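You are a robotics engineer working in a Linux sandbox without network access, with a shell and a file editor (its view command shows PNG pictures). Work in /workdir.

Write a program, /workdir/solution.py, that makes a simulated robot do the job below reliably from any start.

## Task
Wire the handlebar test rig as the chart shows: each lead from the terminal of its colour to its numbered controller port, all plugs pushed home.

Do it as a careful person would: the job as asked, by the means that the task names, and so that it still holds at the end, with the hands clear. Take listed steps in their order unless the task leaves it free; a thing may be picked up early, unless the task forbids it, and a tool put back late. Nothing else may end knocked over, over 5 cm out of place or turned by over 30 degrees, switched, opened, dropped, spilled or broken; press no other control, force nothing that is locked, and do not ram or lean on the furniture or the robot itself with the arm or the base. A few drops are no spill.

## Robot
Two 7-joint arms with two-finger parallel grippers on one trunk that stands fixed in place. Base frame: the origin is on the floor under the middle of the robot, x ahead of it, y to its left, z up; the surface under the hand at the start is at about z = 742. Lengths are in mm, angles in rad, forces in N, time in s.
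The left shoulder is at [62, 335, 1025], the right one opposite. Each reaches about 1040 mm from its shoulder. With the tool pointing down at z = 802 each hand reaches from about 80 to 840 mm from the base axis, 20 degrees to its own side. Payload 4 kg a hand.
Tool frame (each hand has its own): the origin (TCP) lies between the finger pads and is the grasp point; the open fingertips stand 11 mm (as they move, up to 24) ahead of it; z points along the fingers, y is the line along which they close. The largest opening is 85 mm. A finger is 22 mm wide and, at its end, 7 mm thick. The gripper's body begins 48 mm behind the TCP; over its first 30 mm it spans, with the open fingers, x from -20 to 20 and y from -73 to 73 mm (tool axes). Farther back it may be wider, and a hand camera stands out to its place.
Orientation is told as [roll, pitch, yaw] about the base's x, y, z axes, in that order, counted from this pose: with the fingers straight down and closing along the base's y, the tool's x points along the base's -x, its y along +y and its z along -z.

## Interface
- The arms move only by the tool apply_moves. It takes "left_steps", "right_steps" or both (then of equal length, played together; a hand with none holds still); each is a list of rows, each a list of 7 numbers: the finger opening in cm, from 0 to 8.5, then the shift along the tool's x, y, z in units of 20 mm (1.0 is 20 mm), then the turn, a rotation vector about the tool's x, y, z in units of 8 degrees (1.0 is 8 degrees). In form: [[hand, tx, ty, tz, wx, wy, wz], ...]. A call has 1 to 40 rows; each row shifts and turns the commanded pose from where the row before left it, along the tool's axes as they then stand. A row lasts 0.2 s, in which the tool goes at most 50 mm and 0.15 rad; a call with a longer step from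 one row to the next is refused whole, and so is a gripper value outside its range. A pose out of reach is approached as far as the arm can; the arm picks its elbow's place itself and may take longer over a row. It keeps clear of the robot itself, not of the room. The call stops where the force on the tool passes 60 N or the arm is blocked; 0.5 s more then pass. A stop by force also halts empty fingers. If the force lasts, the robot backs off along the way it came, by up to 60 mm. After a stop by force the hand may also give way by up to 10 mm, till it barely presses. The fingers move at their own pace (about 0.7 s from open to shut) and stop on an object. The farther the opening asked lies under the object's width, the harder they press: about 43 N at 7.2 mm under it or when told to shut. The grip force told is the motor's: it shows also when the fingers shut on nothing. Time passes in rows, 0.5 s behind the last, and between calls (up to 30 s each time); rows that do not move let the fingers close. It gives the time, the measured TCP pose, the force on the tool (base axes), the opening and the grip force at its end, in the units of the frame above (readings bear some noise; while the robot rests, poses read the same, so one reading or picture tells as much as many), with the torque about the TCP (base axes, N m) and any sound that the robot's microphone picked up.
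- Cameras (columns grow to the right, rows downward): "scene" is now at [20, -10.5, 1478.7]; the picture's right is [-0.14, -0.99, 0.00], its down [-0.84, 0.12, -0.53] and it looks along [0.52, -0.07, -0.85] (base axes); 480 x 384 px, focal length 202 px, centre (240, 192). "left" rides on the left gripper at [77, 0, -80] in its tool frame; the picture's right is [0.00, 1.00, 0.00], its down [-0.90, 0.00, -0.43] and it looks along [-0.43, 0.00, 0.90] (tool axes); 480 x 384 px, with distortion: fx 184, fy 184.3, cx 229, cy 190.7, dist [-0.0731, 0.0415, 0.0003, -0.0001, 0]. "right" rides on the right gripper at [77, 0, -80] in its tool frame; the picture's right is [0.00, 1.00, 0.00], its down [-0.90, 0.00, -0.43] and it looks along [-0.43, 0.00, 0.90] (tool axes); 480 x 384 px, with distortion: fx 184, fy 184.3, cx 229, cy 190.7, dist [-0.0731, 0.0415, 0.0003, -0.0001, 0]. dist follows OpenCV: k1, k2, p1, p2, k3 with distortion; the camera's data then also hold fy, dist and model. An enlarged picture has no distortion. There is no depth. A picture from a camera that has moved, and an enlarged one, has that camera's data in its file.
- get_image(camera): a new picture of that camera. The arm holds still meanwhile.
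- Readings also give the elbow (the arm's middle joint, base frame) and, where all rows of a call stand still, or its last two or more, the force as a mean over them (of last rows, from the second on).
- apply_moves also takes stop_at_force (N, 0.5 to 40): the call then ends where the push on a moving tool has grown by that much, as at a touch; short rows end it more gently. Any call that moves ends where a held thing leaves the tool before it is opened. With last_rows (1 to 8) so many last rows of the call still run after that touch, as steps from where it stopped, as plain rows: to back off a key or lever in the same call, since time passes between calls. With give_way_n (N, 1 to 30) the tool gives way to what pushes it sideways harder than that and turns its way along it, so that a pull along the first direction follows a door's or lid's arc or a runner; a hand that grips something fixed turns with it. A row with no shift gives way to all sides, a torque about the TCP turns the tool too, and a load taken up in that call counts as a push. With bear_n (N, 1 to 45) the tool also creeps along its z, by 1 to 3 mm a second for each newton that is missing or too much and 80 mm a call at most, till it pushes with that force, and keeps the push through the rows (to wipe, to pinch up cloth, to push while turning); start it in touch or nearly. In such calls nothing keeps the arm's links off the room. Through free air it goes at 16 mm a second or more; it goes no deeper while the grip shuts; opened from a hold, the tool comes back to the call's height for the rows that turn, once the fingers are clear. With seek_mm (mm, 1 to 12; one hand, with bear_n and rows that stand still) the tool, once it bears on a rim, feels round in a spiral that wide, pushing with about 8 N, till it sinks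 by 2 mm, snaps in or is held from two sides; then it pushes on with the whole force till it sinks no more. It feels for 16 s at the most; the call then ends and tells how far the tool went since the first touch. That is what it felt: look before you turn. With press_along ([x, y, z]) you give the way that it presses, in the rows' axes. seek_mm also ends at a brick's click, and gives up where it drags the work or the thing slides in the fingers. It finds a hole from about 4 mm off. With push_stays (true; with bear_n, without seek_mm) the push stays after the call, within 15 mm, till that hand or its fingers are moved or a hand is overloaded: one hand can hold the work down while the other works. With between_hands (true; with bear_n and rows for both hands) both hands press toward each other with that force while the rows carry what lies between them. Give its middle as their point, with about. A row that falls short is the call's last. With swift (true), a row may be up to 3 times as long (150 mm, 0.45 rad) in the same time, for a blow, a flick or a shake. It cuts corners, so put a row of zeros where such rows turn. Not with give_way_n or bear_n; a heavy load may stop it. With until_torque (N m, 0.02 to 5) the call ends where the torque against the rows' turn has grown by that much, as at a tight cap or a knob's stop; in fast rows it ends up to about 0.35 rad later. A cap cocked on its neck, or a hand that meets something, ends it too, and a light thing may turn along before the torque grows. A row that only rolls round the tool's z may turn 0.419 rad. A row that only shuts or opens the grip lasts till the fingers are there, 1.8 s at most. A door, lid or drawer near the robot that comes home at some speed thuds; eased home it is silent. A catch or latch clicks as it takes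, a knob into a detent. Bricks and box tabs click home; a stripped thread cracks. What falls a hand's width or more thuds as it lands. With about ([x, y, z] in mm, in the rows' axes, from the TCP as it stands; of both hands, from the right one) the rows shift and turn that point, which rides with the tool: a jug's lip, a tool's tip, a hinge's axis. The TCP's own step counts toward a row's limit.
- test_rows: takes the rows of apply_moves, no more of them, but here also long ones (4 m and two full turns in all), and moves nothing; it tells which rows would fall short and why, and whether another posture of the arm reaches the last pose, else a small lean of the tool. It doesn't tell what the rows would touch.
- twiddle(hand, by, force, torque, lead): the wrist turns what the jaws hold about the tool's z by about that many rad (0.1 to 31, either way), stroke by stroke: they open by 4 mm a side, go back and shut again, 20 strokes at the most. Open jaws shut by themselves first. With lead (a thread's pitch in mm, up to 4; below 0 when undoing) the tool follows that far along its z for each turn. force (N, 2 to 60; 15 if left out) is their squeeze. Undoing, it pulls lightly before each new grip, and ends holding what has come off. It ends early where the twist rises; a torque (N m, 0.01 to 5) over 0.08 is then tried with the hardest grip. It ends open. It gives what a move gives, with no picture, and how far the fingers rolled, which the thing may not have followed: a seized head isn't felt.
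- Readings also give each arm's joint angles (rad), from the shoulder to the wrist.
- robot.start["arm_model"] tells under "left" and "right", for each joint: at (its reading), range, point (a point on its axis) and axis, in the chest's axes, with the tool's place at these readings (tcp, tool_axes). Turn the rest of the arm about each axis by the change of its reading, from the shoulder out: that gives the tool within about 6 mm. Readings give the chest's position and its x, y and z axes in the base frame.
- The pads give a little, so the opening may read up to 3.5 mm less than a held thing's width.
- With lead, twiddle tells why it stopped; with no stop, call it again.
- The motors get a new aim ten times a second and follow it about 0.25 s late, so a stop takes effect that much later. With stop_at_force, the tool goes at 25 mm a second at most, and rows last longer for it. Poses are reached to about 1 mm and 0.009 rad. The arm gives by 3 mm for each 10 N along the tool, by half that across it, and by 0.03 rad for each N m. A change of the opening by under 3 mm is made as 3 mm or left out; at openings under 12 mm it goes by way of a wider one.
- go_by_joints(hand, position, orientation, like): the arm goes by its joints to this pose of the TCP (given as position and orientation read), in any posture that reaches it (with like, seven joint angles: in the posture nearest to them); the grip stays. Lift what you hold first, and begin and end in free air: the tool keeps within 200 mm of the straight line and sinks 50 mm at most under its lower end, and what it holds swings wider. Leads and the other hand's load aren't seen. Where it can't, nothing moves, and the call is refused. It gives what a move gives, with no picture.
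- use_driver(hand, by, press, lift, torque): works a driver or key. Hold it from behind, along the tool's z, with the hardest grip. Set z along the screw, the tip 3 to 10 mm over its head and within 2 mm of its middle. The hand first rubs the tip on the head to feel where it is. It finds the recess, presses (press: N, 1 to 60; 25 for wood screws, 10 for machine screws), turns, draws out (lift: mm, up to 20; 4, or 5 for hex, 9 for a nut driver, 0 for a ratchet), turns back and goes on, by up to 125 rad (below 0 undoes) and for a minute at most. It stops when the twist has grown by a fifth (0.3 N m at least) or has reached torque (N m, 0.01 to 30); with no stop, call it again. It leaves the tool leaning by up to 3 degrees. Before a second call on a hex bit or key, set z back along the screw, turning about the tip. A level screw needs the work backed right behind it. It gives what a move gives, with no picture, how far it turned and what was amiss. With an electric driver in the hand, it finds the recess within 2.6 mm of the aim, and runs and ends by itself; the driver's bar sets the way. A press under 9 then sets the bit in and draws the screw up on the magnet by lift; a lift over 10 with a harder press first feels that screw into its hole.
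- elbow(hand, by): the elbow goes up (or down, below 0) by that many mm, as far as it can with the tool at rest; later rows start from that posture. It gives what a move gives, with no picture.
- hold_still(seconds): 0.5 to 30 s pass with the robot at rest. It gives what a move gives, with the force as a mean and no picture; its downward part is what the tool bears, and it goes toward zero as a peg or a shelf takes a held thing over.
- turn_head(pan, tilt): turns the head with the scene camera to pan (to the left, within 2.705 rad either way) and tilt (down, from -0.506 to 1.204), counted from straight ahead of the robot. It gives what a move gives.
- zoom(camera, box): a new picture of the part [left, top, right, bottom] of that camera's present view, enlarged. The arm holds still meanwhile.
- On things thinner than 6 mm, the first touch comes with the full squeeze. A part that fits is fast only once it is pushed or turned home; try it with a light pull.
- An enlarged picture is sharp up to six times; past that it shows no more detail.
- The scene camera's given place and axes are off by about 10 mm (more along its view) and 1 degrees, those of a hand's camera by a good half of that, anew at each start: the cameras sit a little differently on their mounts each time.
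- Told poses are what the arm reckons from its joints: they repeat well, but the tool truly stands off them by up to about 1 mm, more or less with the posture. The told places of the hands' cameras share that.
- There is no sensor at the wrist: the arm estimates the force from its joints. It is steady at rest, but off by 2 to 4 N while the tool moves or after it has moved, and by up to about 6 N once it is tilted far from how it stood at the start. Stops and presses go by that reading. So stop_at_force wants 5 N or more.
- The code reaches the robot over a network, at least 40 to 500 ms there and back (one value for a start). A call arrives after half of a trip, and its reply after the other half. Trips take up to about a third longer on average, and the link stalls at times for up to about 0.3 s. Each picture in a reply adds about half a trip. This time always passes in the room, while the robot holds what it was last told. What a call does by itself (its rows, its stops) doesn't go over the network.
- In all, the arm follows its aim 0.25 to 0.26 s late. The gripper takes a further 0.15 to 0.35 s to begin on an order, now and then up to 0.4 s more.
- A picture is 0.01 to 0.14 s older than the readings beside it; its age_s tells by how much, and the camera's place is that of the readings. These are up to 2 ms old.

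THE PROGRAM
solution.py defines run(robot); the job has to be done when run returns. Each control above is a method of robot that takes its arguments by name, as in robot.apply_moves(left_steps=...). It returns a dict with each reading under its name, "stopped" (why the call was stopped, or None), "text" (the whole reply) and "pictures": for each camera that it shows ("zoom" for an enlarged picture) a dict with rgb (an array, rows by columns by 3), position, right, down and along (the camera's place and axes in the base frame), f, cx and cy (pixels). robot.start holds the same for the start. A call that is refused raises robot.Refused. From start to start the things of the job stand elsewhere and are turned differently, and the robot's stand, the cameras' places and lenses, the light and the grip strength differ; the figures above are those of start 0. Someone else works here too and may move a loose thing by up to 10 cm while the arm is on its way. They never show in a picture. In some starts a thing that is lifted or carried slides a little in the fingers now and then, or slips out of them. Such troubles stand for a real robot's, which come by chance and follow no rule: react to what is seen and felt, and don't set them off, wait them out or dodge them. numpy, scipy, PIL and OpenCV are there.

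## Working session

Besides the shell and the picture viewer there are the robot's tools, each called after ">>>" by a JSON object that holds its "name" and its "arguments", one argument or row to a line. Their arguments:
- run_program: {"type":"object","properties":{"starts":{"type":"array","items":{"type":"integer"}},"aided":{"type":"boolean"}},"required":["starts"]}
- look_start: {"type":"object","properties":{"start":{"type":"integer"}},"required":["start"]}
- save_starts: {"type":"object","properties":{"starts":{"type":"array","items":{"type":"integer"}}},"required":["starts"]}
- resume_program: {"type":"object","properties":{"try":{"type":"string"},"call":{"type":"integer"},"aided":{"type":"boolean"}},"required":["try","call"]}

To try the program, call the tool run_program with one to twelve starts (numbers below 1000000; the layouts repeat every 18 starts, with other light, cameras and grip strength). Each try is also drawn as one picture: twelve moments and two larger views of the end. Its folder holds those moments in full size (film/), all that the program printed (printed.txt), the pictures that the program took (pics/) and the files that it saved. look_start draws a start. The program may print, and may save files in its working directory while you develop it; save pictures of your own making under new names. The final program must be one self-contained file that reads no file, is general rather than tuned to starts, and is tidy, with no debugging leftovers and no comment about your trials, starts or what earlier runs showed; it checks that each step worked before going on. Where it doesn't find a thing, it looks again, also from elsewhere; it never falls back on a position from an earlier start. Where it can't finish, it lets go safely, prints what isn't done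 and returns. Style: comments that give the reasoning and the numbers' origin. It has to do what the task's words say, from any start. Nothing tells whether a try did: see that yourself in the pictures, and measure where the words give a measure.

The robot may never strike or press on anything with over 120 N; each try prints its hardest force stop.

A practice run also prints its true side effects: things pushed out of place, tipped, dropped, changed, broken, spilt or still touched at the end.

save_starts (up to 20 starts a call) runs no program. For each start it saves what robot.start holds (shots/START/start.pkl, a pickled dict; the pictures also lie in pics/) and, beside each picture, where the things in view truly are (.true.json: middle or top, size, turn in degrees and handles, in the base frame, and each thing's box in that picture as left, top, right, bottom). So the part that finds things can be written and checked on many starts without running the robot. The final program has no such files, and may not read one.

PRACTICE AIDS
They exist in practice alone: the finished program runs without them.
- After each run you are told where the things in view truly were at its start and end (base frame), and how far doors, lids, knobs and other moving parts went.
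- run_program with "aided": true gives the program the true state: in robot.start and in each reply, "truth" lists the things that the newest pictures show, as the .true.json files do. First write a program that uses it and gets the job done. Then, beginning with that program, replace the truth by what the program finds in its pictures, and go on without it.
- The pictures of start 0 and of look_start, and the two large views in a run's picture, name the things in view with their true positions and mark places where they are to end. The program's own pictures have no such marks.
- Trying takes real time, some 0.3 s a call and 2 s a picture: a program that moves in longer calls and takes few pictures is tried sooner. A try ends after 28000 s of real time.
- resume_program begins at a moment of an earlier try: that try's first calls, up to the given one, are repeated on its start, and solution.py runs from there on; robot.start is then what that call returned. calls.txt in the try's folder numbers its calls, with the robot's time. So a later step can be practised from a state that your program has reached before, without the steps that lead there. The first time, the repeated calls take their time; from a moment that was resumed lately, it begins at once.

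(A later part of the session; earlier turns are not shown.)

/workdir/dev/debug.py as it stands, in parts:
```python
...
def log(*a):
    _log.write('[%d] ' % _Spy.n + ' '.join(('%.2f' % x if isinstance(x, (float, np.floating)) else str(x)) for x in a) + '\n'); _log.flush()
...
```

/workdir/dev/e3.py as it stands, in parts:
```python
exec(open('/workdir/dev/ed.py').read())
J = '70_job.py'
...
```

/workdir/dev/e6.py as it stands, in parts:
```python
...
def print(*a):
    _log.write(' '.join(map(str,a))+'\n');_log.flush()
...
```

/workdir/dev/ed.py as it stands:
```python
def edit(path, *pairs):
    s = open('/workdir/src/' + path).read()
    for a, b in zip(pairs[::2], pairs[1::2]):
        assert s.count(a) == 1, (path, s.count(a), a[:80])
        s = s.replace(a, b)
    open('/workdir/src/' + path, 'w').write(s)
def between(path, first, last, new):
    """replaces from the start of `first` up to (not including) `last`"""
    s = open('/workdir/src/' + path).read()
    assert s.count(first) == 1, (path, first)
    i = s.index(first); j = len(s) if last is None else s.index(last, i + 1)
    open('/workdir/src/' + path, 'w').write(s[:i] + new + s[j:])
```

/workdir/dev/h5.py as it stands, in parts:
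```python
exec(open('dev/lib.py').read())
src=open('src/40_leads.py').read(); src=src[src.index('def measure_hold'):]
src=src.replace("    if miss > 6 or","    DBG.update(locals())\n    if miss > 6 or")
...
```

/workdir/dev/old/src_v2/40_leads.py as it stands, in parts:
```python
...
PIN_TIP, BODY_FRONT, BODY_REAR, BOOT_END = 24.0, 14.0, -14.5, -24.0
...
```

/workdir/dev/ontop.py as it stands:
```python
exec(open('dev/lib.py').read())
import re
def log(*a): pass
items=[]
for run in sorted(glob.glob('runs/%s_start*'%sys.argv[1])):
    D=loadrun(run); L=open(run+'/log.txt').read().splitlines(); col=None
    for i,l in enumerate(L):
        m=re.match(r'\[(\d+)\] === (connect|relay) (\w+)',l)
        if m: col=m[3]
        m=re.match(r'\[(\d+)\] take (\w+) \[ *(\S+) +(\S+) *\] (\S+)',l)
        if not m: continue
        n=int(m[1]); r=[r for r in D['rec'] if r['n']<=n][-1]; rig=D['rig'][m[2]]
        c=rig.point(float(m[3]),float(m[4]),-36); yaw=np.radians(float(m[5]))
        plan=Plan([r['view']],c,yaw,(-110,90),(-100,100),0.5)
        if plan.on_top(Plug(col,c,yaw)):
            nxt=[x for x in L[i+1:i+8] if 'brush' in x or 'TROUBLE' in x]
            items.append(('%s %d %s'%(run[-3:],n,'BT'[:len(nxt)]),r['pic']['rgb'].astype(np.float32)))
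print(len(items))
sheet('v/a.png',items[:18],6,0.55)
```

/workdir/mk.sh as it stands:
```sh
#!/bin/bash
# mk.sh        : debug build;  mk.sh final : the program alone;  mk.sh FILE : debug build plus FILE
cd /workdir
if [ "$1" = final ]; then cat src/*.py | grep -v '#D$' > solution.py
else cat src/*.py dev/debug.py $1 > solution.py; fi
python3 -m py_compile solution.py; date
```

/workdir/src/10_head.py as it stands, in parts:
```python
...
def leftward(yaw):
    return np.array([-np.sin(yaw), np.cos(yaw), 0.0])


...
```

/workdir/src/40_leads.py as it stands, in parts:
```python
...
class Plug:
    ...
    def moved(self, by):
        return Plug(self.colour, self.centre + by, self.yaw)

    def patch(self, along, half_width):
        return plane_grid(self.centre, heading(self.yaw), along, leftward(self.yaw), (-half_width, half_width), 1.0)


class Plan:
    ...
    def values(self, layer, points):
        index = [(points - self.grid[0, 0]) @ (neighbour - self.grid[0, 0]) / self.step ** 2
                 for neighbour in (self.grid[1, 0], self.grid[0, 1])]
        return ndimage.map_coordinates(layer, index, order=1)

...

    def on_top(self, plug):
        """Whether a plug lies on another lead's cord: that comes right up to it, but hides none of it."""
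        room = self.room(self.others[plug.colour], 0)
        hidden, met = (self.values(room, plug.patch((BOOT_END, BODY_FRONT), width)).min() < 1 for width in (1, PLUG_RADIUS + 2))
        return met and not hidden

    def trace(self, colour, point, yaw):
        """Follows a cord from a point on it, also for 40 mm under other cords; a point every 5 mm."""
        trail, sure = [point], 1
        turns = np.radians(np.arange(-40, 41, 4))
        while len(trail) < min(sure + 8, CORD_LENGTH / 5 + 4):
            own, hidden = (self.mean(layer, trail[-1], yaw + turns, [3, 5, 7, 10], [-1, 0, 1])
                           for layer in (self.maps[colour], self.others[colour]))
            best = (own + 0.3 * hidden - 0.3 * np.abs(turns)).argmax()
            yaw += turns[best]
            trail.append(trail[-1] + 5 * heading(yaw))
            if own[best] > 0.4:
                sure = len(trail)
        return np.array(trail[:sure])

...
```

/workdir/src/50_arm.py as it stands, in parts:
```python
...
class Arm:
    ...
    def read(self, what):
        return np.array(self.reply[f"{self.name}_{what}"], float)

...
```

View /workdir/v/a.png

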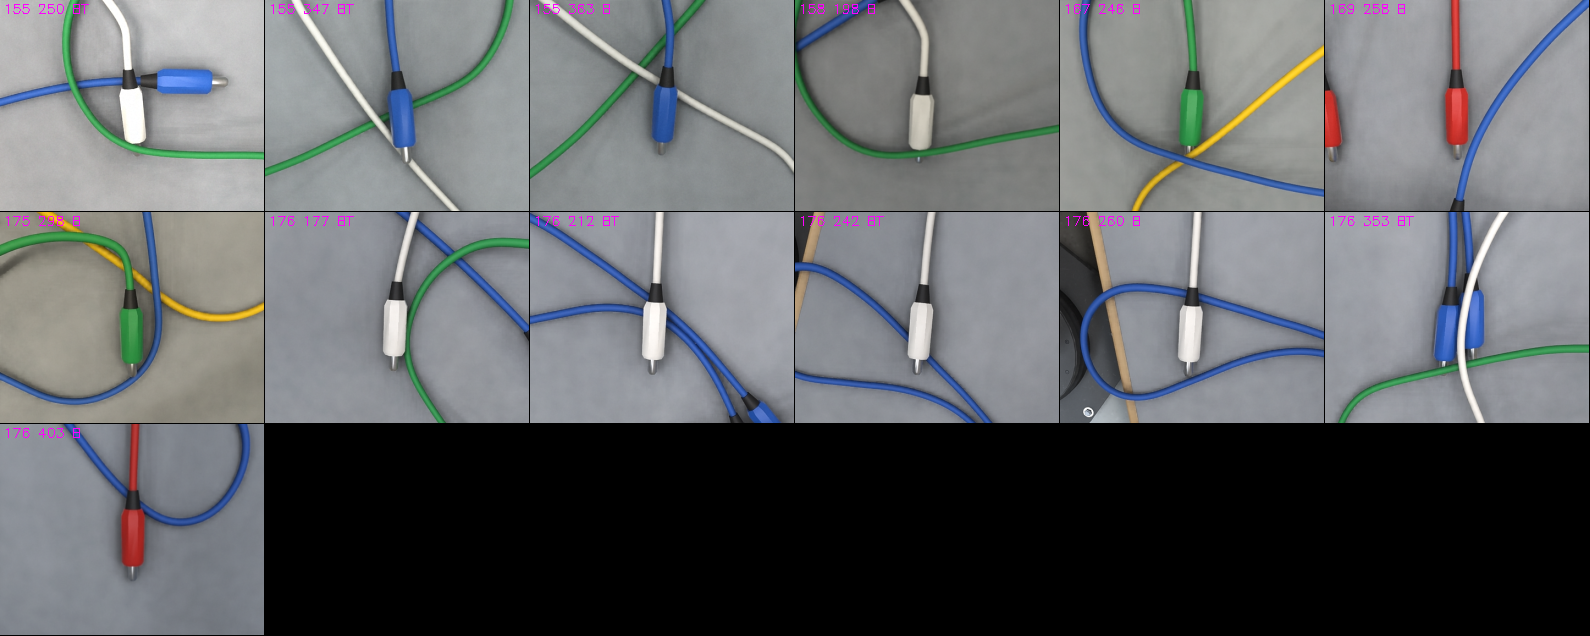

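```bash
cd /workdir && python3 - <<'E'
exec(open('/workdir/dev/ed.py').read())
between('40_leads.py','    def on_top(self, plug):','    def trace(','''    def on_top(self, plug):
        """Whether a plug lies on another lead's cord: that meets it on both sides, but hides none of it."""
        room = self.room(self.others[plug.colour], 0)
        strips = (plug.moved(left * leftward(plug.yaw)).patch((BOOT_END, BODY_FRONT), 1) for left in (-8, 0, 8))
        return [self.values(room, strip).min() < 1 for strip in strips] == [True, False, True]

''')
E
python3 dev/ontop.py 044; ./mk.sh
```

```text
6
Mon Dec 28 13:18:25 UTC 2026
```

>>> {"name": "run_program", "arguments": {
  "starts": [176,173,171,155,175,158,41,177,178,179,180,181],
  "aided": true
}}

```text
start 176: the program ran to its end; ended at 752 s after 370 calls; force stops 0; side effects: none; picture: runs/045_start176/film.png
truly, at the start (base frame, mm): white rig lead middle [516.0, -32.0, 745.0]; white lead plug middle [647.0, -4.0, 748.0], turned -94.0 degrees; white lead plug middle [642.0, -76.0, 748.0], turned -94.0 degrees; red rig lead middle [434.0, -273.0, 745.0]; red lead plug middle [567.0, -283.0, 748.0], turned -110.0 degrees; red lead plug middle [543.0, -351.0, 748.0], turned -110.0 degrees; green rig lead middle [442.0, 145.0, 745.0]; green lead plug middle [550.0, 224.0, 748.0], turned -69.0 degrees; green lead plug middle [575.0, 156.0, 748.0], turned -70.0 degrees; blue rig lead middle [410.0, 11.0, 745.0]; blue lead plug middle [543.0, 16.0, 748.0], turned -103.0 degrees; blue lead plug middle [527.0, -54.0, 748.0], turned -104.0 degrees; yellow rig lead middle [441.0, -142.0, 745.0]; yellow lead plug middle [574.0, -131.0, 748.0], turned -101.0 degrees; yellow lead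 plug middle [561.0, -202.0, 748.0], turned -101.0 degrees; scrap tray middle [602.0, -519.0, 756.0], turned -90.0 degrees
truly, at the end (base frame, mm): white rig lead middle [584.0, 61.0, 764.0]; white lead plug middle [673.0, 229.0, 784.0], turned -89.0 degrees; white lead plug middle [673.0, -110.0, 784.0], turned -91.0 degrees; red rig lead middle [571.0, 15.0, 776.0]; red lead plug middle [673.0, -43.0, 784.0], turned -90.0 degrees; green rig lead middle [554.0, -44.0, 759.0]; green lead plug middle [673.0, 49.0, 784.0], turned -89.0 degrees; green lead plug middle [673.0, -144.0, 784.0], turned -91.0 degrees; blue rig lead middle [553.0, -173.0, 763.0]; blue lead plug middle [673.0, -77.0, 784.0], turned -90.0 degrees; blue lead plug middle [673.0, -271.0, 784.0], turned -90.0 degrees; yellow rig lead middle [552.0, -273.0, 762.0]; yellow lead plug middle [673.0, -179.0, 784.0], turned -89.0 degrees; yellow lead plug middle [673.0, -361.0, 784.0], turned -90.0 degrees; folded blue t-shirt middle [456.0, 464.0, 769.0], turned -89.0 degrees; folded blue t-shirt middle [473.0, 469.0, 749.0], turned -91.0 degrees
The white lead runs from its terminal to port 3; both plugs are home.
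The red lead runs from its terminal to port 1; both plugs are home.
The green lead runs from its terminal to port 4; both plugs are home.
The blue lead runs from its terminal to port 2; both plugs are home.
The yellow lead runs from its terminal to port 5; both plugs are home.

start 173: the program ran to its end; ended at 786 s after 370 calls; force stops 0; side effects: none; picture: runs/045_start173/film.png
truly, at the start (base frame, mm): white rig lead middle [413.0, 30.0, 745.0]; white lead plug middle [540.0, -11.0, 748.0], turned -124.0 degrees; white lead plug middle [500.0, -71.0, 748.0], turned -124.0 degrees; red rig lead middle [404.0, -311.0, 745.0]; red lead plug middle [531.0, -271.0, 748.0], turned -88.0 degrees; red lead plug middle [533.0, -343.0, 748.0], turned -88.0 degrees; green rig lead middle [409.0, 154.0, 745.0]; green lead plug middle [539.0, 183.0, 748.0], turned -93.0 degrees; green lead plug middle [535.0, 111.0, 748.0], turned -93.0 degrees; blue rig lead middle [333.0, 63.0, 743.0]; blue lead plug middle [465.0, 71.0, 748.0], turned -102.0 degrees; blue lead plug middle [453.0, 6.0, 748.0], turned -98.0 degrees; yellow rig lead middle [399.0, -186.0, 745.0]; yellow lead plug middle [522.0, -134.0, 748.0], turned -82.0 degrees; yellow lead plug middle [531.0, -205.0, 748.0], turned -82.0 degrees; scrap tray middle [552.0, -469.0, 756.0], turned -90.0 degrees
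truly, at the end (base frame, mm): white rig lead middle [533.0, 110.0, 765.0]; white lead plug middle [623.0, 279.0, 784.0], turned -89.0 degrees; white lead plug middle [623.0, -61.0, 784.0], turned -91.0 degrees; red rig lead middle [502.0, 90.0, 766.0]; red lead plug middle [623.0, 7.0, 784.0], turned -90.0 degrees; green rig lead middle [504.0, 2.0, 760.0]; green lead plug middle [623.0, 99.0, 784.0], turned -90.0 degrees; green lead plug middle [623.0, -95.0, 784.0], turned -91.0 degrees; blue rig lead middle [503.0, -127.0, 763.0]; blue lead plug middle [623.0, -27.0, 784.0], turned -90.0 degrees; blue lead plug middle [623.0, -221.0, 784.0], turned -90.0 degrees; yellow rig lead middle [502.0, -222.0, 762.0]; yellow lead plug middle [623.0, -129.0, 784.0], turned -90.0 degrees; yellow lead plug middle [623.0, -311.0, 784.0], turned -90.0 degrees; folded blue t-shirt middle [407.0, 514.0, 769.0], turned -89.0 degrees; red knurled nut middle [532.0, -629.0, 859.0], turned -90.0 degrees
The white lead runs from its terminal to port 3; both plugs are home.
The red lead runs from its terminal to port 1; both plugs are home.
The green lead runs from its terminal to port 4; both plugs are home.
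The blue lead runs from its terminal to port 2; both plugs are home.
The yellow lead runs from its terminal to port 5; both plugs are home.

start 171: the program ran to its end; ended at 851 s after 357 calls; force stops 0; side effects: none; picture: runs/045_start171/film.png
truly, at the start (base frame, mm): white rig lead middle [421.0, -59.0, 745.0]; white lead plug middle [536.0, 8.0, 748.0], turned -75.0 degrees; white lead plug middle [554.0, -62.0, 748.0], turned -75.0 degrees; red rig lead middle [437.0, -340.0, 745.0]; red lead plug middle [530.0, -244.0, 748.0], turned -60.0 degrees; red lead plug middle [566.0, -306.0, 748.0], turned -60.0 degrees; green rig lead middle [447.0, 256.0, 745.0]; green lead plug middle [579.0, 275.0, 748.0], turned -97.0 degrees; green lead plug middle [570.0, 204.0, 748.0], turned -97.0 degrees; blue rig lead middle [418.0, 130.0, 745.0]; blue lead plug middle [545.0, 172.0, 748.0], turned -88.0 degrees; blue lead plug middle [548.0, 100.0, 748.0], turned -88.0 degrees; yellow rig lead middle [447.0, -205.0, 745.0]; yellow lead plug middle [551.0, -122.0, 748.0], turned -67.0 degrees; yellow lead plug middle [580.0, -188.0, 748.0], turned -67.0 degrees
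truly, at the end (base frame, mm): white rig lead middle [534.0, 110.0, 764.0]; white lead plug middle [623.0, 279.0, 784.0], turned -89.0 degrees; white lead plug middle [623.0, -61.0, 784.0], turned -91.0 degrees; red rig lead middle [507.0, 105.0, 772.0]; red lead plug middle [623.0, 7.0, 784.0], turned -90.0 degrees; red lead plug middle [623.0, 189.0, 784.0], turned 90.0 degrees; green rig lead middle [507.0, -3.0, 770.0]; green lead plug middle [623.0, -95.0, 784.0], turned 90.0 degrees; green lead plug middle [623.0, 99.0, 784.0], turned -90.0 degrees; blue rig lead middle [503.0, -127.0, 761.0]; blue lead plug middle [623.0, -27.0, 784.0], turned -90.0 degrees; blue lead plug middle [623.0, -221.0, 784.0], turned -90.0 degrees; yellow rig lead middle [502.0, -221.0, 762.0]; yellow lead plug middle [623.0, -129.0, 784.0], turned -89.0 degrees; yellow lead plug middle [623.0, -311.0, 784.0], turned -90.0 degrees; folded blue t-shirt middle [406.0, 514.0, 769.0], turned -89.0 degrees
The white lead runs from its terminal to port 3; both plugs are home.
The red lead runs from its terminal to port 1; both plugs are home.
The green lead runs from its terminal to port 4; both plugs are home.
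The blue lead runs from its terminal to port 2; both plugs are home.
The yellow lead runs from its terminal to port 5; both plugs are home.

start 155: the program ran to its end; ended at 749 s after 366 calls; force stops 0; side effects: none; picture: runs/045_start155/film.png
truly, at the start (base frame, mm): white rig lead middle [413.0, 30.0, 745.0]; white lead plug middle [540.0, -11.0, 748.0], turned -124.0 degrees; white lead plug middle [500.0, -71.0, 748.0], turned -124.0 degrees; red rig lead middle [404.0, -310.0, 745.0]; red lead plug middle [531.0, -270.0, 748.0], turned -88.0 degrees; red lead plug middle [533.0, -342.0, 748.0], turned -88.0 degrees; green rig lead middle [409.0, 155.0, 745.0]; green lead plug middle [539.0, 183.0, 748.0], turned -93.0 degrees; green lead plug middle [535.0, 111.0, 748.0], turned -93.0 degrees; blue rig lead middle [333.0, 63.0, 743.0]; blue lead plug middle [465.0, 71.0, 748.0], turned -102.0 degrees; blue lead plug middle [453.0, 6.0, 748.0], turned -98.0 degrees; yellow rig lead middle [399.0, -186.0, 745.0]; yellow lead plug middle [522.0, -133.0, 748.0], turned -82.0 degrees; yellow lead plug middle [531.0, -205.0, 748.0], turned -82.0 degrees; scrap tray middle [552.0, -469.0, 756.0], turned -90.0 degrees
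truly, at the end (base frame, mm): white rig lead middle [533.0, 110.0, 765.0]; white lead plug middle [623.0, 279.0, 784.0], turned -89.0 degrees; white lead plug middle [623.0, -60.0, 784.0], turned -91.0 degrees; red rig lead middle [502.0, 91.0, 767.0]; red lead plug middle [623.0, 7.0, 784.0], turned -90.0 degrees; green rig lead middle [504.0, 1.0, 760.0]; green lead plug middle [623.0, 99.0, 784.0], turned -89.0 degrees; green lead plug middle [623.0, -95.0, 784.0], turned -91.0 degrees; blue rig lead middle [503.0, -126.0, 763.0]; blue lead plug middle [623.0, -27.0, 784.0], turned -90.0 degrees; blue lead plug middle [623.0, -221.0, 784.0], turned -90.0 degrees; yellow rig lead middle [502.0, -222.0, 762.0]; yellow lead plug middle [623.0, -129.0, 784.0], turned -90.0 degrees; yellow lead plug middle [623.0, -311.0, 784.0], turned -90.0 degrees; folded blue t-shirt middle [406.0, 514.0, 769.0], turned -89.0 degrees; red knurled nut middle [532.0, -629.0, 859.0], turned -90.0 degrees
The white lead runs from its terminal to port 3; both plugs are home.
The red lead runs from its terminal to port 1; both plugs are home.
The green lead runs from its terminal to port 4; both plugs are home.
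The blue lead runs from its terminal to port 2; both plugs are home.
The yellow lead runs from its terminal to port 5; both plugs are home.

start 175: the program ran to its end; ended at 757 s after 365 calls; force stops 0; side effects: none; picture: runs/045_start175/film.png
truly, at the start (base frame, mm): white rig lead middle [434.0, -14.0, 745.0]; white lead plug middle [567.0, 1.0, 748.0], turned -99.0 degrees; white lead plug middle [555.0, -70.0, 748.0], turned -99.0 degrees; red rig lead middle [437.0, -315.0, 745.0]; red lead plug middle [569.0, -302.0, 748.0], turned -100.0 degrees; red lead plug middle [557.0, -373.0, 748.0], turned -100.0 degrees; green rig lead middle [422.0, 299.0, 745.0]; green lead plug middle [555.0, 295.0, 748.0], turned -107.0 degrees; green lead plug middle [534.0, 226.0, 748.0], turned -107.0 degrees; blue rig lead middle [377.0, 125.0, 745.0]; blue lead plug middle [509.0, 143.0, 748.0], turned -98.0 degrees; blue lead plug middle [499.0, 71.0, 748.0], turned -98.0 degrees; yellow rig lead middle [461.0, -146.0, 745.0]; yellow lead plug middle [591.0, -117.0, 748.0], turned -93.0 degrees; yellow lead plug middle [587.0, -189.0, 748.0], turned -93.0 degrees
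truly, at the end (base frame, mm): white rig lead middle [534.0, 111.0, 762.0]; white lead plug middle [623.0, 279.0, 784.0], turned -89.0 degrees; white lead plug middle [623.0, -60.0, 784.0], turned -92.0 degrees; red rig lead middle [502.0, 90.0, 766.0]; red lead plug middle [623.0, 7.0, 784.0], turned -90.0 degrees; green rig lead middle [503.0, 6.0, 762.0]; green lead plug middle [623.0, -95.0, 784.0], turned -90.0 degrees; blue rig lead middle [503.0, -128.0, 763.0]; blue lead plug middle [623.0, -27.0, 784.0], turned -90.0 degrees; blue lead plug middle [623.0, -221.0, 784.0], turned -90.0 degrees; yellow rig lead middle [502.0, -223.0, 762.0]; yellow lead plug middle [623.0, -129.0, 784.0], turned -89.0 degrees; yellow lead plug middle [623.0, -311.0, 784.0], turned -90.0 degrees; folded blue t-shirt middle [406.0, 514.0, 769.0], turned -89.0 degrees; red knurled nut middle [532.0, -629.0, 859.0], turned -90.0 degrees; brass axle sleeve middle [532.0, -629.0, 844.0], turned -90.0 degrees
The white lead runs from its terminal to port 3; both plugs are home.
The red lead runs from its terminal to port 1; both plugs are home.
The green lead runs from its terminal to port 4; both plugs are home.
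The blue lead runs from its terminal to port 2; both plugs are home.
The yellow lead runs from its terminal to port 5; both plugs are home.

start 158: the program ran to its end; ended at 856 s after 371 calls; force stops 0; side effects: none; picture: runs/045_start158/film.png
truly, at the start (base frame, mm): white rig lead middle [516.0, -32.0, 745.0]; white lead plug middle [647.0, -4.0, 748.0], turned -94.0 degrees; white lead plug middle [642.0, -76.0, 748.0], turned -94.0 degrees; red rig lead middle [434.0, -273.0, 745.0]; red lead plug middle [567.0, -283.0, 748.0], turned -110.0 degrees; red lead plug middle [543.0, -351.0, 748.0], turned -110.0 degrees; green rig lead middle [442.0, 145.0, 745.0]; green lead plug middle [550.0, 224.0, 748.0], turned -69.0 degrees; green lead plug middle [575.0, 156.0, 748.0], turned -70.0 degrees; blue rig lead middle [410.0, 11.0, 745.0]; blue lead plug middle [543.0, 16.0, 748.0], turned -103.0 degrees; blue lead plug middle [527.0, -54.0, 748.0], turned -104.0 degrees; yellow rig lead middle [441.0, -142.0, 745.0]; yellow lead plug middle [574.0, -131.0, 748.0], turned -101.0 degrees; yellow lead plug middle [561.0, -202.0, 748.0], turned -101.0 degrees; folded blue t-shirt middle [456.0, 464.0, 769.0], turned -89.0 degrees
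truly, at the end (base frame, mm): white rig lead middle [582.0, 59.0, 765.0]; white lead plug middle [672.0, 229.0, 784.0], turned -88.0 degrees; white lead plug middle [673.0, -110.0, 784.0], turned -91.0 degrees; red rig lead middle [563.0, 27.0, 777.0]; red lead plug middle [673.0, -43.0, 784.0], turned -89.0 degrees; green rig lead middle [554.0, -45.0, 760.0]; green lead plug middle [673.0, 49.0, 784.0], turned -90.0 degrees; green lead plug middle [673.0, -145.0, 784.0], turned -91.0 degrees; blue rig lead middle [553.0, -173.0, 763.0]; blue lead plug middle [673.0, -77.0, 784.0], turned -90.0 degrees; blue lead plug middle [673.0, -271.0, 784.0], turned -91.0 degrees; yellow rig lead middle [552.0, -275.0, 762.0]; yellow lead plug middle [673.0, -179.0, 784.0], turned -89.0 degrees; yellow lead plug middle [673.0, -361.0, 784.0], turned -90.0 degrees; folded blue t-shirt middle [456.0, 464.0, 769.0], turned -89.0 degrees; folded blue t-shirt middle [473.0, 469.0, 749.0], turned -91.0 degrees
The white lead runs from its terminal to port 3; both plugs are home.
The red lead runs from its terminal to port 1; both plugs are home.
The green lead runs from its terminal to port 4; both plugs are home.
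The blue lead runs from its terminal to port 2; both plugs are home.
The yellow lead runs from its terminal to port 5; both plugs are home.

start 41: the program ran to its end; ended at 750 s after 373 calls; force stops 0; side effects: none; picture: runs/045_start41/film.png
truly, at the start (base frame, mm): white rig lead middle [419.0, -36.0, 745.0]; white lead plug middle [546.0, 2.0, 748.0], turned -86.0 degrees; white lead plug middle [548.0, -69.0, 748.0], turned -90.0 degrees; red rig lead middle [461.0, -303.0, 746.0]; red lead plug middle [588.0, -280.0, 748.0], turned -99.0 degrees; red lead plug middle [588.0, -353.0, 748.0], turned -95.0 degrees; green rig lead middle [436.0, 295.0, 745.0]; green lead plug middle [570.0, 290.0, 748.0], turned -108.0 degrees; green lead plug middle [547.0, 222.0, 748.0], turned -108.0 degrees; blue rig lead middle [464.0, 62.0, 746.0]; blue lead plug middle [548.0, 167.0, 748.0], turned -55.0 degrees; blue lead plug middle [588.0, 108.0, 748.0], turned -56.0 degrees; yellow rig lead middle [454.0, -242.0, 745.0]; yellow lead plug middle [536.0, -137.0, 748.0], turned -53.0 degrees; yellow lead plug middle [578.0, -195.0, 748.0], turned -55.0 degrees
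truly, at the end (base frame, mm): white rig lead middle [534.0, 110.0, 764.0]; white lead plug middle [623.0, 279.0, 784.0], turned -89.0 degrees; white lead plug middle [623.0, -61.0, 784.0], turned -91.0 degrees; red rig lead middle [502.0, 89.0, 765.0]; red lead plug middle [623.0, 189.0, 784.0], turned 140.0 degrees; red lead plug middle [623.0, 7.0, 784.0], turned -90.0 degrees; green rig lead middle [520.0, 31.0, 767.0]; green lead plug middle [623.0, -95.0, 784.0], turned -90.0 degrees; green lead plug middle [623.0, 99.0, 784.0], turned -90.0 degrees; blue rig lead middle [503.0, -126.0, 762.0]; blue lead plug middle [623.0, -27.0, 784.0], turned -90.0 degrees; blue lead plug middle [623.0, -221.0, 784.0], turned -90.0 degrees; yellow rig lead middle [507.0, -222.0, 758.0]; yellow lead plug middle [623.0, -129.0, 784.0], turned -90.0 degrees; yellow lead plug middle [623.0, -311.0, 784.0], turned -90.0 degrees; folded blue t-shirt middle [407.0, 514.0, 769.0], turned -89.0 degrees
The white lead runs from its terminal to port 3; both plugs are home.
The red lead runs from its terminal to port 1; both plugs are home.
The green lead runs from its terminal to port 4; both plugs are home.
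The blue lead runs from its terminal to port 2; both plugs are home.
The yellow lead runs from its terminal to port 5; both plugs are home.

start 177: the program ran to its end; ended at 901 s after 401 calls; force stops 0; side effects: none; picture: runs/045_start177/film.png
truly, at the start (base frame, mm): white rig lead middle [427.0, -51.0, 745.0]; white lead plug middle [551.0, -2.0, 748.0], turned -84.0 degrees; white lead plug middle [558.0, -74.0, 748.0], turned -84.0 degrees; red rig lead middle [391.0, -320.0, 746.0]; red lead plug middle [500.0, -244.0, 748.0], turned -72.0 degrees; red lead plug middle [524.0, -312.0, 748.0], turned -70.0 degrees; green rig lead middle [361.0, 90.0, 745.0]; green lead plug middle [455.0, 185.0, 748.0], turned -60.0 degrees; green lead plug middle [490.0, 120.0, 748.0], turned -61.0 degrees; blue rig lead middle [441.0, 89.0, 745.0]; blue lead plug middle [562.0, 146.0, 748.0], turned -82.0 degrees; blue lead plug middle [573.0, 75.0, 748.0], turned -81.0 degrees; yellow rig lead middle [443.0, -240.0, 745.0]; yellow lead plug middle [559.0, -155.0, 748.0], turned -69.0 degrees; yellow lead plug middle [565.0, -231.0, 748.0], turned -63.0 degrees
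truly, at the end (base frame, mm): white rig lead middle [534.0, 110.0, 762.0]; white lead plug middle [623.0, 279.0, 784.0], turned -89.0 degrees; white lead plug middle [623.0, -60.0, 784.0], turned -91.0 degrees; red rig lead middle [506.0, 105.0, 772.0]; red lead plug middle [623.0, 7.0, 784.0], turned -90.0 degrees; green rig lead middle [515.0, -18.0, 769.0]; green lead plug middle [623.0, -95.0, 784.0], turned -89.0 degrees; green lead plug middle [622.0, 99.0, 783.0], turned -89.0 degrees; blue rig lead middle [503.0, -128.0, 763.0]; blue lead plug middle [623.0, -27.0, 784.0], turned -89.0 degrees; blue lead plug middle [623.0, -221.0, 784.0], turned -90.0 degrees; yellow rig lead middle [503.0, -229.0, 762.0]; yellow lead plug middle [623.0, -129.0, 784.0], turned -90.0 degrees; yellow lead plug middle [623.0, -311.0, 784.0], turned -90.0 degrees; folded blue t-shirt middle [406.0, 514.0, 769.0], turned -89.0 degrees; red knurled nut middle [532.0, -629.0, 859.0], turned -90.0 degrees
Setback with the blue lead: the hand was stopped on its way.
The white lead runs from its terminal to port 3; both plugs are home.
The red lead runs from its terminal to port 1; both plugs are home.
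The green lead runs from its terminal to port 4; both plugs are home.
The blue lead runs from its terminal to port 2; both plugs are home.
The yellow lead runs from its terminal to port 5; both plugs are home.

start 178: the program ran to its end; ended at 1136 s after 521 calls; force stops 0; side effects: none; picture: runs/045_start178/film.png
truly, at the start (base frame, mm): white rig lead middle [442.0, 33.0, 745.0]; white lead plug middle [575.0, 41.0, 748.0], turned -102.0 degrees; white lead plug middle [560.0, -30.0, 748.0], turned -102.0 degrees; red rig lead middle [445.0, -198.0, 745.0]; red lead plug middle [578.0, -200.0, 748.0], turned -107.0 degrees; red lead plug middle [557.0, -269.0, 748.0], turned -107.0 degrees; green rig lead middle [427.0, 261.0, 745.0]; green lead plug middle [543.0, 322.0, 748.0], turned -77.0 degrees; green lead plug middle [561.0, 253.0, 748.0], turned -85.0 degrees; blue rig lead middle [381.0, 193.0, 746.0]; blue lead plug middle [507.0, 167.0, 748.0], turned -115.0 degrees; blue lead plug middle [480.0, 97.0, 748.0], turned -121.0 degrees; yellow rig lead middle [408.0, -101.0, 745.0]; yellow lead plug middle [536.0, -63.0, 748.0], turned -89.0 degrees; yellow lead plug middle [537.0, -135.0, 748.0], turned -89.0 degrees; folded blue t-shirt middle [406.0, 564.0, 769.0], turned -89.0 degrees
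truly, at the end (base frame, mm): white rig lead middle [534.0, 159.0, 762.0]; white lead plug middle [622.0, 329.0, 784.0], turned -89.0 degrees; white lead plug middle [623.0, -11.0, 784.0], turned -90.0 degrees; red rig lead middle [515.0, 140.0, 776.0]; red lead plug middle [623.0, 239.0, 784.0], turned 90.0 degrees; red lead plug middle [623.0, 57.0, 784.0], turned -90.0 degrees; green rig lead middle [521.0, 47.0, 765.0]; green lead plug middle [623.0, -45.0, 784.0], turned -89.0 degrees; green lead plug middle [623.0, 149.0, 784.0], turned -90.0 degrees; blue rig lead middle [504.0, -79.0, 762.0]; blue lead plug middle [623.0, 23.0, 784.0], turned -90.0 degrees; blue lead plug middle [623.0, -171.0, 784.0], turned -90.0 degrees; yellow rig lead middle [502.0, -166.0, 761.0]; yellow lead plug middle [623.0, -79.0, 784.0], turned -90.0 degrees; yellow lead plug middle [623.0, -261.0, 784.0], turned -91.0 degrees; red knurled nut middle [532.0, -579.0, 859.0], turned -90.0 degrees
Setback with the red lead: the hand was stopped on its way.
Setback with the red lead: the hand was stopped on its way.
Setback with the red lead: the hand was stopped on its way.
Setback with the red lead: the fingers came down on something.
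Setback with the red lead: the fingers came down on something.
The white lead runs from its terminal to port 3; both plugs are home.
The red lead runs from its terminal to port 1; both plugs are home.
The green lead runs from its terminal to port 4; both plugs are home.
The blue lead runs from its terminal to port 2; both plugs are home.
The yellow lead runs from its terminal to port 5; both plugs are home.

start 179: the program ran to its end; ended at 1879 s after 873 calls; force stops 0; side effects: none; picture: runs/045_start179/film.png
truly, at the start (base frame, mm): white rig lead middle [437.0, 101.0, 745.0]; white lead plug middle [570.0, 92.0, 748.0], turned -109.0 degrees; white lead plug middle [546.0, 24.0, 748.0], turned -109.0 degrees; red rig lead middle [403.0, -261.0, 745.0]; red lead plug middle [534.0, -237.0, 748.0], turned -95.0 degrees; red lead plug middle [528.0, -308.0, 748.0], turned -95.0 degrees; green rig lead middle [388.0, 216.0, 745.0]; green lead plug middle [469.0, 321.0, 748.0], turned -54.0 degrees; green lead plug middle [515.0, 263.0, 748.0], turned -55.0 degrees; blue rig lead middle [364.0, 163.0, 746.0]; blue lead plug middle [493.0, 200.0, 748.0], turned -88.0 degrees; blue lead plug middle [492.0, 130.0, 748.0], turned -90.0 degrees; yellow rig lead middle [389.0, -28.0, 745.0]; yellow lead plug middle [521.0, -41.0, 748.0], turned -112.0 degrees; yellow lead plug middle [495.0, -108.0, 748.0], turned -112.0 degrees; scrap tray middle [552.0, -419.0, 756.0], turned -90.0 degrees
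truly, at the end (base frame, mm): white rig lead middle [551.0, 143.0, 767.0]; white lead plug middle [622.0, 329.0, 784.0], turned -89.0 degrees; white lead plug middle [623.0, -11.0, 784.0], turned -91.0 degrees; red rig lead middle [559.0, 130.0, 774.0]; red lead plug middle [623.0, 57.0, 785.0], turned -90.0 degrees; green rig lead middle [511.0, 64.0, 771.0]; green lead plug middle [623.0, -45.0, 784.0], turned -92.0 degrees; green lead plug middle [622.0, 149.0, 784.0], turned -91.0 degrees; blue rig lead middle [512.0, -51.0, 766.0]; blue lead plug middle [622.0, 24.0, 784.0], turned 89.0 degrees; blue lead plug middle [623.0, -171.0, 784.0], turned -90.0 degrees; yellow rig lead middle [502.0, -166.0, 762.0]; yellow lead plug middle [623.0, -79.0, 784.0], turned -90.0 degrees; yellow lead plug middle [623.0, -261.0, 784.0], turned -91.0 degrees; red knurled nut middle [532.0, -579.0, 859.0], turned -90.0 degrees; brass axle sleeve middle [532.0, -579.0, 844.0], turned -90.0 degrees
Setback with the blue lead: the fingers came down on something.
Setback with the red lead: the hand was stopped on its way.
Setback with the red lead: the pin does not find the hole.
Setback with the red lead: the plug is not cleanly in the fingers.
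Setback with the red lead: a cord holds the hand.
Setback with the red lead: the plug is not cleanly in the fingers.
Setback with the white lead: the fingers came down on something.
Setback with the white lead: the fingers came down on something.
Setback with the white lead: the fingers came down on something.
Setback with the white lead: the hand was stopped on its way.
Setback with the red lead: the fingers came down on something.
Setback with the red lead: the fingers came down on something.
Setback with the red lead: the plug is not cleanly in the fingers.
Setback with the red lead: the plug sits badly in the fingers.
The white lead runs from its terminal to port 3; both plugs are home.
The red lead runs from its terminal to port 1; both plugs are home.
The green lead runs from its terminal to port 4; both plugs are home.
The blue lead runs from its terminal to port 2; both plugs are home.
The yellow lead runs from its terminal to port 5; both plugs are home.

start 180: the program ran to its end; ended at 997 s after 479 calls; force stops 0; side effects: none; picture: runs/045_start180/film.png
truly, at the start (base frame, mm): white rig lead middle [424.0, -204.0, 745.0]; white lead plug middle [573.0, -186.0, 748.0], turned -100.0 degrees; white lead plug middle [526.0, -260.0, 748.0], turned -88.0 degrees; red rig lead middle [433.0, -333.0, 746.0]; red lead plug middle [566.0, -341.0, 748.0], turned -109.0 degrees; red lead plug middle [542.0, -409.0, 748.0], turned -111.0 degrees; green rig lead middle [339.0, 58.0, 744.0]; green lead plug middle [467.0, 93.0, 748.0], turned -91.0 degrees; green lead plug middle [467.0, 21.0, 748.0], turned -91.0 degrees; blue rig lead middle [435.0, 28.0, 745.0]; blue lead plug middle [562.0, 69.0, 748.0], turned -88.0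 degrees; blue lead plug middle [565.0, -3.0, 748.0], turned -88.0 degrees; yellow rig lead middle [444.0, -253.0, 746.0]; yellow lead plug middle [576.0, -220.0, 748.0], turned -89.0 degrees; yellow lead plug middle [569.0, -290.0, 748.0], turned -93.0 degrees; scrap tray middle [552.0, -569.0, 756.0], turned -90.0 degrees
truly, at the end (base frame, mm): white rig lead middle [537.0, 11.0, 766.0]; white lead plug middle [623.0, -160.0, 784.0], turned -91.0 degrees; white lead plug middle [623.0, 179.0, 784.0], turned 91.0 degrees; red rig lead middle [514.0, -26.0, 775.0]; red lead plug middle [623.0, -93.0, 784.0], turned -89.0 degrees; green rig lead middle [525.0, -83.0, 763.0]; green lead plug middle [623.0, -195.0, 784.0], turned -89.0 degrees; green lead plug middle [623.0, -1.0, 784.0], turned -90.0 degrees; blue rig lead middle [513.0, -225.0, 766.0]; blue lead plug middle [623.0, -321.0, 784.0], turned -90.0 degrees; blue lead plug middle [623.0, -127.0, 784.0], turned -91.0 degrees; yellow rig lead middle [502.0, -318.0, 762.0]; yellow lead plug middle [623.0, -229.0, 784.0], turned -90.0 degrees; yellow lead plug middle [623.0, -411.0, 784.0], turned -91.0 degrees; folded blue t-shirt middle [406.0, 414.0, 769.0], turned -89.0 degrees; folded blue t-shirt middle [424.0, 419.0, 749.0], turned -91.0 degrees
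Setback with the green lead: the plug is not cleanly in the fingers.
Setback with the green lead: the plug sits badly in the fingers.
Setback with the red lead: the pin does not find the hole.
The white lead runs from its terminal to port 3; both plugs are home.
The red lead runs from its terminal to port 1; both plugs are home.
The green lead runs from its terminal to port 4; both plugs are home.
The blue lead runs from its terminal to port 2; both plugs are home.
The yellow lead runs from its terminal to port 5; both plugs are home.

start 181: the program ran to its end; ended at 828 s after 377 calls; force stops 0; side effects: none; picture: runs/045_start181/film.png
truly, at the start (base frame, mm): white rig lead middle [507.0, 41.0, 745.0]; white lead plug middle [631.0, 90.0, 748.0], turned -84.0 degrees; white lead plug middle [639.0, 18.0, 748.0], turned -84.0 degrees; red rig lead middle [398.0, -178.0, 745.0]; red lead plug middle [531.0, -168.0, 748.0], turned -104.0 degrees; red lead plug middle [517.0, -239.0, 748.0], turned -104.0 degrees; green rig lead middle [400.0, 169.0, 744.0]; green lead plug middle [520.0, 226.0, 748.0], turned -81.0 degrees; green lead plug middle [532.0, 155.0, 748.0], turned -80.0 degrees; blue rig lead middle [471.0, 184.0, 746.0]; blue lead plug middle [588.0, 234.0, 748.0], turned -78.0 degrees; blue lead plug middle [602.0, 163.0, 748.0], turned -78.0 degrees; yellow rig lead middle [484.0, -193.0, 745.0]; yellow lead plug middle [591.0, -113.0, 748.0], turned -69.0 degrees; yellow lead plug middle [617.0, -180.0, 748.0], turned -69.0 degrees
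truly, at the end (base frame, mm): white rig lead middle [584.0, 159.0, 762.0]; white lead plug middle [673.0, 329.0, 784.0], turned -89.0 degrees; white lead plug middle [673.0, -10.0, 784.0], turned -91.0 degrees; red rig lead middle [552.0, 141.0, 769.0]; red lead plug middle [673.0, 57.0, 784.0], turned -90.0 degrees; green rig lead middle [557.0, 59.0, 768.0]; green lead plug middle [673.0, -45.0, 784.0], turned -90.0 degrees; green lead plug middle [673.0, 149.0, 784.0], turned 90.0 degrees; blue rig lead middle [561.0, -95.0, 772.0]; blue lead plug middle [673.0, -171.0, 784.0], turned 90.0 degrees; blue lead plug middle [673.0, 23.0, 784.0], turned -90.0 degrees; yellow rig lead middle [553.0, -174.0, 761.0]; yellow lead plug middle [673.0, -79.0, 784.0], turned -89.0 degrees; yellow lead plug middle [673.0, -261.0, 784.0], turned -90.0 degrees; stripped gear middle [551.0, -579.0, 812.0], turned -90.0 degrees; folded blue t-shirt middle [456.0, 564.0, 769.0], turned -89.0 degrees
The white lead runs from its terminal to port 3; both plugs are home.
The red lead runs from its terminal to port 1; both plugs are home.
The green lead runs from its terminal to port 4; both plugs are home.
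The blue lead runs from its terminal to port 2; both plugs are home.
The yellow lead runs from its terminal to port 5; both plugs are home.
```

```bash
cd /workdir && for s in 177 178 179 180; do python3 dev/lg2.py runs/045_start$s | cut -c1-420; done
```

```text
# runs/045_start177
38 yellow yellow R 0 from[-71 -169] 26 ; 63 yellow 5 R 0 from[-77 -94] 21 ; 89 white white L 0 from[-85 58] 6 ; 116 white 3 R 0 from[-77 -13] -61 ; 142 blue blue R 0 from[-62 135] 8 ; 178 blue 2 R 0 from[-228 41] 100 ; brush [1 -5] 0 ; 181 SHORT ached as far as the arm can: row 2 (row 2: joint 6, 7 at its end (1 i ; 183 SHORT proached as far as the arm can: row 1 (row 1: joint 6, 7 at its end ( ; 184 SHORT ached as f
189 SHORT roached as far as the arm can: row 3 (row 3: joint 6, 7 at its end (1 ; 193 tow blue R 0 [-225 5] [-50 0 0] ; cord at [-225 0 -36] [-221 -0 -42] 0 ; 209 blue 2 R 0 from[-274 42] 96 ; 235 green 4 R 0 from[-180 247] 30 ; 272 green green L 0 from[-201 244] 94 ; 300 INSPECT green 1 ; 302 red 1 R 0 from[-135 -181] 14 ; 341 INSPECT green 1 ; 343 red red L 0 from[-233 283] 98 ; 371 INSPECT green 1
# runs/045_start178
37 yellow yellow R 0 from[-99 -123] 0 ; 63 yellow 5 R 0 from[-99 -51] 28 ; back -25 ; 90 white white L 0 from[-61 51] -11 ; 116 white 3 R 0 from[-75 -18] -53 ; 142 blue blue R 0 from[-155 108] -30 ; brush [0 0] -0 ; back -25 ; 186 blue 2 L 0 from[-229 66] 71 ; 213 green 4 L 0 from[-94 332] 14 ; brush [0 0] 0 ; back -25 ; 260 green green L 0 from[-242 239] 98 ; 286 red 1 R 0 from[-78 -257] -17 ; brush [-0 -2] -0 ; bac
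322 tow red R 0 [-131 -265] [-80 0 0] ; cord at [-135 -268 -36] [-134 -269 -38] 0 ; !stop@331 [-181 -271 -9] [0 -3 2] ; !! 332 red the hand was stopped on its way
339 red 1 R 0 from[-115 -235] 68 ; brush [-2 -5] -0 ; 344 SHORT roached as far as the arm can: row 2 (row 2: joint 6, 7 at its end (1 ; 345 SHORT proached as far as the arm can: row 1 (row 1: joint 6, 7 at its end ( ; 346 SHORT pproached as far as the arm can: row 1 (row 1: joint 7 at its end (1  ; !stop@346 [-119 -243 14] [0 0 -1] ; 347 SHORT roached as far as the arm can: row 4 (row 4: joint 6, 7 at its end (1 ; !!
350 SHORT ached as far as the arm can: row 4 (row 4: joint 6, 7 at its end (1 i ; 354 tow red R 0 [-147 -291] [-115 31 0] ; cord at [-151 -294 -36] [-152 -293 -34] 1 ; 370 red red L 0 from[-223 -209] 69 ; brush [-1 -2] 0 ; high 8 ; !! 380 red the fingers came down on something
386 tow red R 3 [-230 -242] [69 -40 0] ; cord at [-231 -246 -36] [-228 -249 -42] 0 ; 401 red red L 0 from[-308 -215] 113 ; brush [0 0] 0 ; back -25 ; 445 red 1 L 0 from[-230 14] -100 ; high 10 ; !! 450 red the fingers came down on something
457 red 1 R 0 from[-230 15] -98
# runs/045_start179
37 yellow yellow R 0 from[-141 -97] -22 ; 62 yellow 5 R 0 from[-112 -30] 24 ; 88 white white L 0 from[-65 103] -18 ; 113 white 3 L 0 from[-88 33] -49 ; 139 blue blue R 0 from[-145 148] -18 ; brush [-18 -6] 1 ; back -25 ; 183 blue 2 L 0 from[-154 128] 73 ; brush [-6 -1] 0 ; high 17 ; !! 193 blue the fingers came down on something
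199 blue 2 L 0 from[-148 130] 72 ; ontop ; back -25 ; 223 SHORT ached as far as the arm can: row 4 (row 4: joint 4, 6 at its end (1 i ; 226 green 4 L 0 from[-163 252] 86 ; 265 green green L 0 from[-268 234] 120 ; 291 red 1 R 0 from[-109 -297] -5 ; !stop@307 [-249 356 417] [-0 1 -0] ; !! 309 red the hand was stopped on its way
321 tow red R 3 [-179 -329] [-103 60 0] ; cord at [-179 -333 -35] [-177 -335 -39] 0 ; 336 red red L 0 from[-286 -232] 96 ; 362 red 1 R 0 from[-169 -133] -91 ; !! 380 red the pin does not find the hole
392 red 1 L 0 from[-108 -2] 1 ; !! 405 red the plug is not cleanly in the fingers
417 tow red L 0 [-225 120] [48 -12 0] ; cord at [-227 124 -36] [-225 125 -40] 0 ; 433 tow red L 0 [-81 99] [-20 -77 0] ; cord at [-85 96 -36] [-94 94 -24] 0 ; rise stopped [528 14 823] [2 3 -1] ; rise stopped [531 14 827] [1 2 -2] ; rise stopped [535 19 846] [4 1 -5] ; rise stopped [542 21 887] [9 -0 -10] ; !! 452 red a cord holds the hand
rise stopped [520 18 845] [4 1 -2] ; rise stopped [519 16 846] [3 2 -1] ; rise stopped [522 22 867] [7 1 -6] ; 461 HEARD pop ; 468 INSPECT 3 None ; 470 red 1 R 0 from[-62 22] -126 ; brush [-1 -21] 1 ; !! 483 red the plug is not cleanly in the fingers
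489 tow white L 0 [-58 41] [-103 60 0] ; cord at [-63 42 -36] [-70 41 -26] 0 ; !! 494 white the fingers came down on something
500 tow white L 0 [-58 41] [-103 60 0] ; cord at [-63 42 -36] [-70 41 -26] 0 ; !! 505 white the fingers came down on something
511 tow white L 0 [-58 41] [-103 60 0] ; cord at [-63 42 -36] [-69 41 -28] 0 ; !! 516 white the fingers came down on something
522 tow white L 0 [-133 82] [-103 60 0] ; cord at [-135 86 -36] [-153 83 -8] 0 ; !stop@529 [-207 115 -5] [3 -0 1] ; !! 530 white the hand was stopped on its way
543 tow white L 3 [-143 156] [69 40 0] ; cord at [-142 160 -36] [-140 161 -38] 0 ; 558 tow white L 3 [-122 173] [-40 69 0] ; cord at [-119 177 -36] [-118 177 -38] 0 ; 573 white 3 L 0 from[-42 94] 12 ; 599 tow red L 0 [-225 154] [-31 115 0] ; cord at [-228 158 -36] [-227 158 -38] 0 ; rise stopped [382 264 907] [5 0 -1] ; 617 red 1 R 0 from[-130 169] -127 ; brush [-15 0] 1 ; high 13 ; !! 627 red the fingers came down o
633 red 1 R 0 from[-112 166] -124 ; brush [-14 10] 1 ; high 13 ; !! 643 red the fingers came down on something
649 tow red L 0 [-176 229] [-103 60 0] ; cord at [-182 228 -36] [-194 221 -16] 0 ; rise stopped [346 271 880] [4 1 -0] ; rise stopped [342 270 876] [5 0 -0] ; rise stopped [345 270 905] [10 2 -3] ; 665 HEARD pop ; 672 INSPECT red None ; 674 red 1 L 0 from[-258 232] -33 ; !! 682 red the plug is not cleanly in the fingers
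688 red 1 L 0 from[-257 234] -33 ; !! 712 red the plug sits badly in the fingers
724 tow red L 0 [-233 190] [-56 -56 0] ; cord at [-232 184 -36] [-233 184 -34] 0 ; 739 red 1 L 0 from[-289 194] 85 ; 776 red red L 0 from[-188 149] 51 ; brush [-2 1] 0 ; back 35 ; 810 INSPECT green 1
# runs/045_start180
12 SHORT pproached as far as the arm can: row 3 (row 3: joint 4 at its end (1  ; 42 yellow yellow R 0 from[-66 -129] -2 ; 68 yellow 5 R 0 from[-60 -58] -1 ; 94 white 3 R 0 from[-64 -24] -9 ; 131 white white L 0 from[-233 272] 88 ; ontop ; back 35 ; 158 blue blue R 0 from[-74 230] 2 ; 195 blue 2 R 0 from[-223 109] 87 ; 221 green 4 R 0 from[-168 255] -8 ; 258 green green L 0 from[-202 273] 88 ; !! 271 green the plug is
283 green green L 0 from[-79 199] -0 ; !! 296 green the plug sits badly in the fingers
308 tow green R 0 [-198 154] [-84 -84 0] ; cord at [-202 149 -36] [-204 149 -32] 0 ; 323 green green R 0 from[-189 148] 32 ; 348 red 1 R 0 from[-70 -179] -20 ; brush [0 0] 0 ; back 35 ; 390 red red L 0 from[-203 284] 93 ; !! 408 red the pin does not find the hole
420 red red L 0 from[-79 212] -11
```

```bash
cd /workdir && cat > dev/land.py <<'E'
import re,glob,sys,ast
for run in sorted(glob.glob('runs/%s_start*'%sys.argv[1])):
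    L=open(run+'/log.txt').read().splitlines(); con=None; spot=None
    for l in L:
        m=re.match(r'\[(\d+)\] === connect (\w+) (\w+) (\w+)',l)
        if m: con=m.groups(); spot=None
        m=re.match(r'\[(\d+)\]   spot \[ *(\S+) +(\S+)',l)
        if m: spot=(float(m[2]),float(m[3]))
        if 'TROUBLE' in l or l.endswith('out []'): spot=None
        m=re.match(r'\[(\d+)\] loose (.*)',l)
        if m and spot:
            d=ast.literal_eval(m[2]).get(con[1])
            print(run[-3:],con[0],con[1],con[2],con[3][0],'spot',int(spot[0]),int(spot[1]),'->',d and d[0][:3],d and (d[0][0]-int(spot[0]),d[0][1]-int(spot[1]))); spot=None
E
python3 dev/land.py 045
```

```text
155 141 white white l spot -250 0 -> (-239, 39, -93) (11, 39)
155 209 blue blue r spot -220 180 -> (-219, 137, 91) (1, -43)
155 279 red 1 r spot -230 310 -> (-227, 269, 100) (3, -41)
158 146 white white l spot -250 0 -> (-239, 31, -94) (11, 31)
158 209 blue blue r spot -220 180 -> (-224, 146, 90) (-4, -34)
158 279 red 1 r spot -230 310 -> (-211, 284, 90) (19, -26)
171 140 blue blue r spot -230 120 -> (-226, 79, 99) (4, -41)
171 203 green green l spot -170 -160 -> (-174, -82, -74) (-4, 78)
171 267 red 1 r spot -230 310 -> (-230, 282, 96) (0, -28)
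173 142 white white l spot -240 0 -> (-230, 34, -85) (10, 34)
173 212 blue blue r spot -210 180 -> (-212, 134, 86) (-2, -46)
173 282 red 1 r spot -230 310 -> (-229, 271, 100) (1, -39)
175 141 blue blue r spot -230 110 -> (-222, 76, 94) (8, -34)
175 212 green green l spot -160 -170 -> (-166, -63, -83) (-6, 107)
175 275 red 1 r spot -230 310 -> (-226, 275, 100) (4, -35)
176 140 white white l spot -240 0 -> (-220, 31, -90) (20, 31)
176 209 blue blue r spot -220 180 -> (-219, 146, 87) (1, -34)
176 279 red 1 r spot -230 310 -> (-210, 289, 88) (20, -21)
177 142 blue blue r spot -230 70 -> (-231, 39, 98) (-1, -31)
177 235 green 4 r spot -230 270 -> (-202, 244, 90) (28, -26)
177 302 red 1 r spot -230 310 -> (-235, 281, 97) (-5, -29)
178 142 blue blue r spot -240 100 -> (-231, 66, 70) (9, -34)
178 213 green 4 l spot -210 270 -> (-242, 239, 96) (-32, -31)
178 401 red red l spot -250 -10 -> (-231, 18, -100) (19, 28)
179 139 blue blue r spot -240 130 -> (-152, 130, 65) (88, 0)
179 226 green 4 l spot -230 270 -> (-266, 236, 117) (-36, -34)
179 739 red 1 l spot -220 310 -> (-185, 151, 50) (35, -159)
180 94 white 3 r spot -230 300 -> (-234, 272, 87) (-4, -28)
180 158 blue blue r spot -230 120 -> (-223, 107, 82) (7, -13)
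180 221 green 4 r spot -230 300 -> (-203, 272, 85) (27, -28)
180 348 red 1 r spot -230 310 -> (-205, 282, 88) (25, -28)
181 140 green 4 r spot -250 280 -> (-236, 265, 87) (14, -15)
181 212 blue 2 l spot -240 -100 -> (-239, -61, -111) (1, 39)
181 282 red 1 r spot -250 280 -> (-246, 258, 112) (4, -22)
t41 143 blue blue r spot -240 190 -> (-230, 147, 94) (10, -43)
t41 206 green green l spot -250 -120 -> (-225, -96, -94) (25, 24)
t41 283 red 1 r spot -230 310 -> (-225, 268, 102) (5, -42)
```

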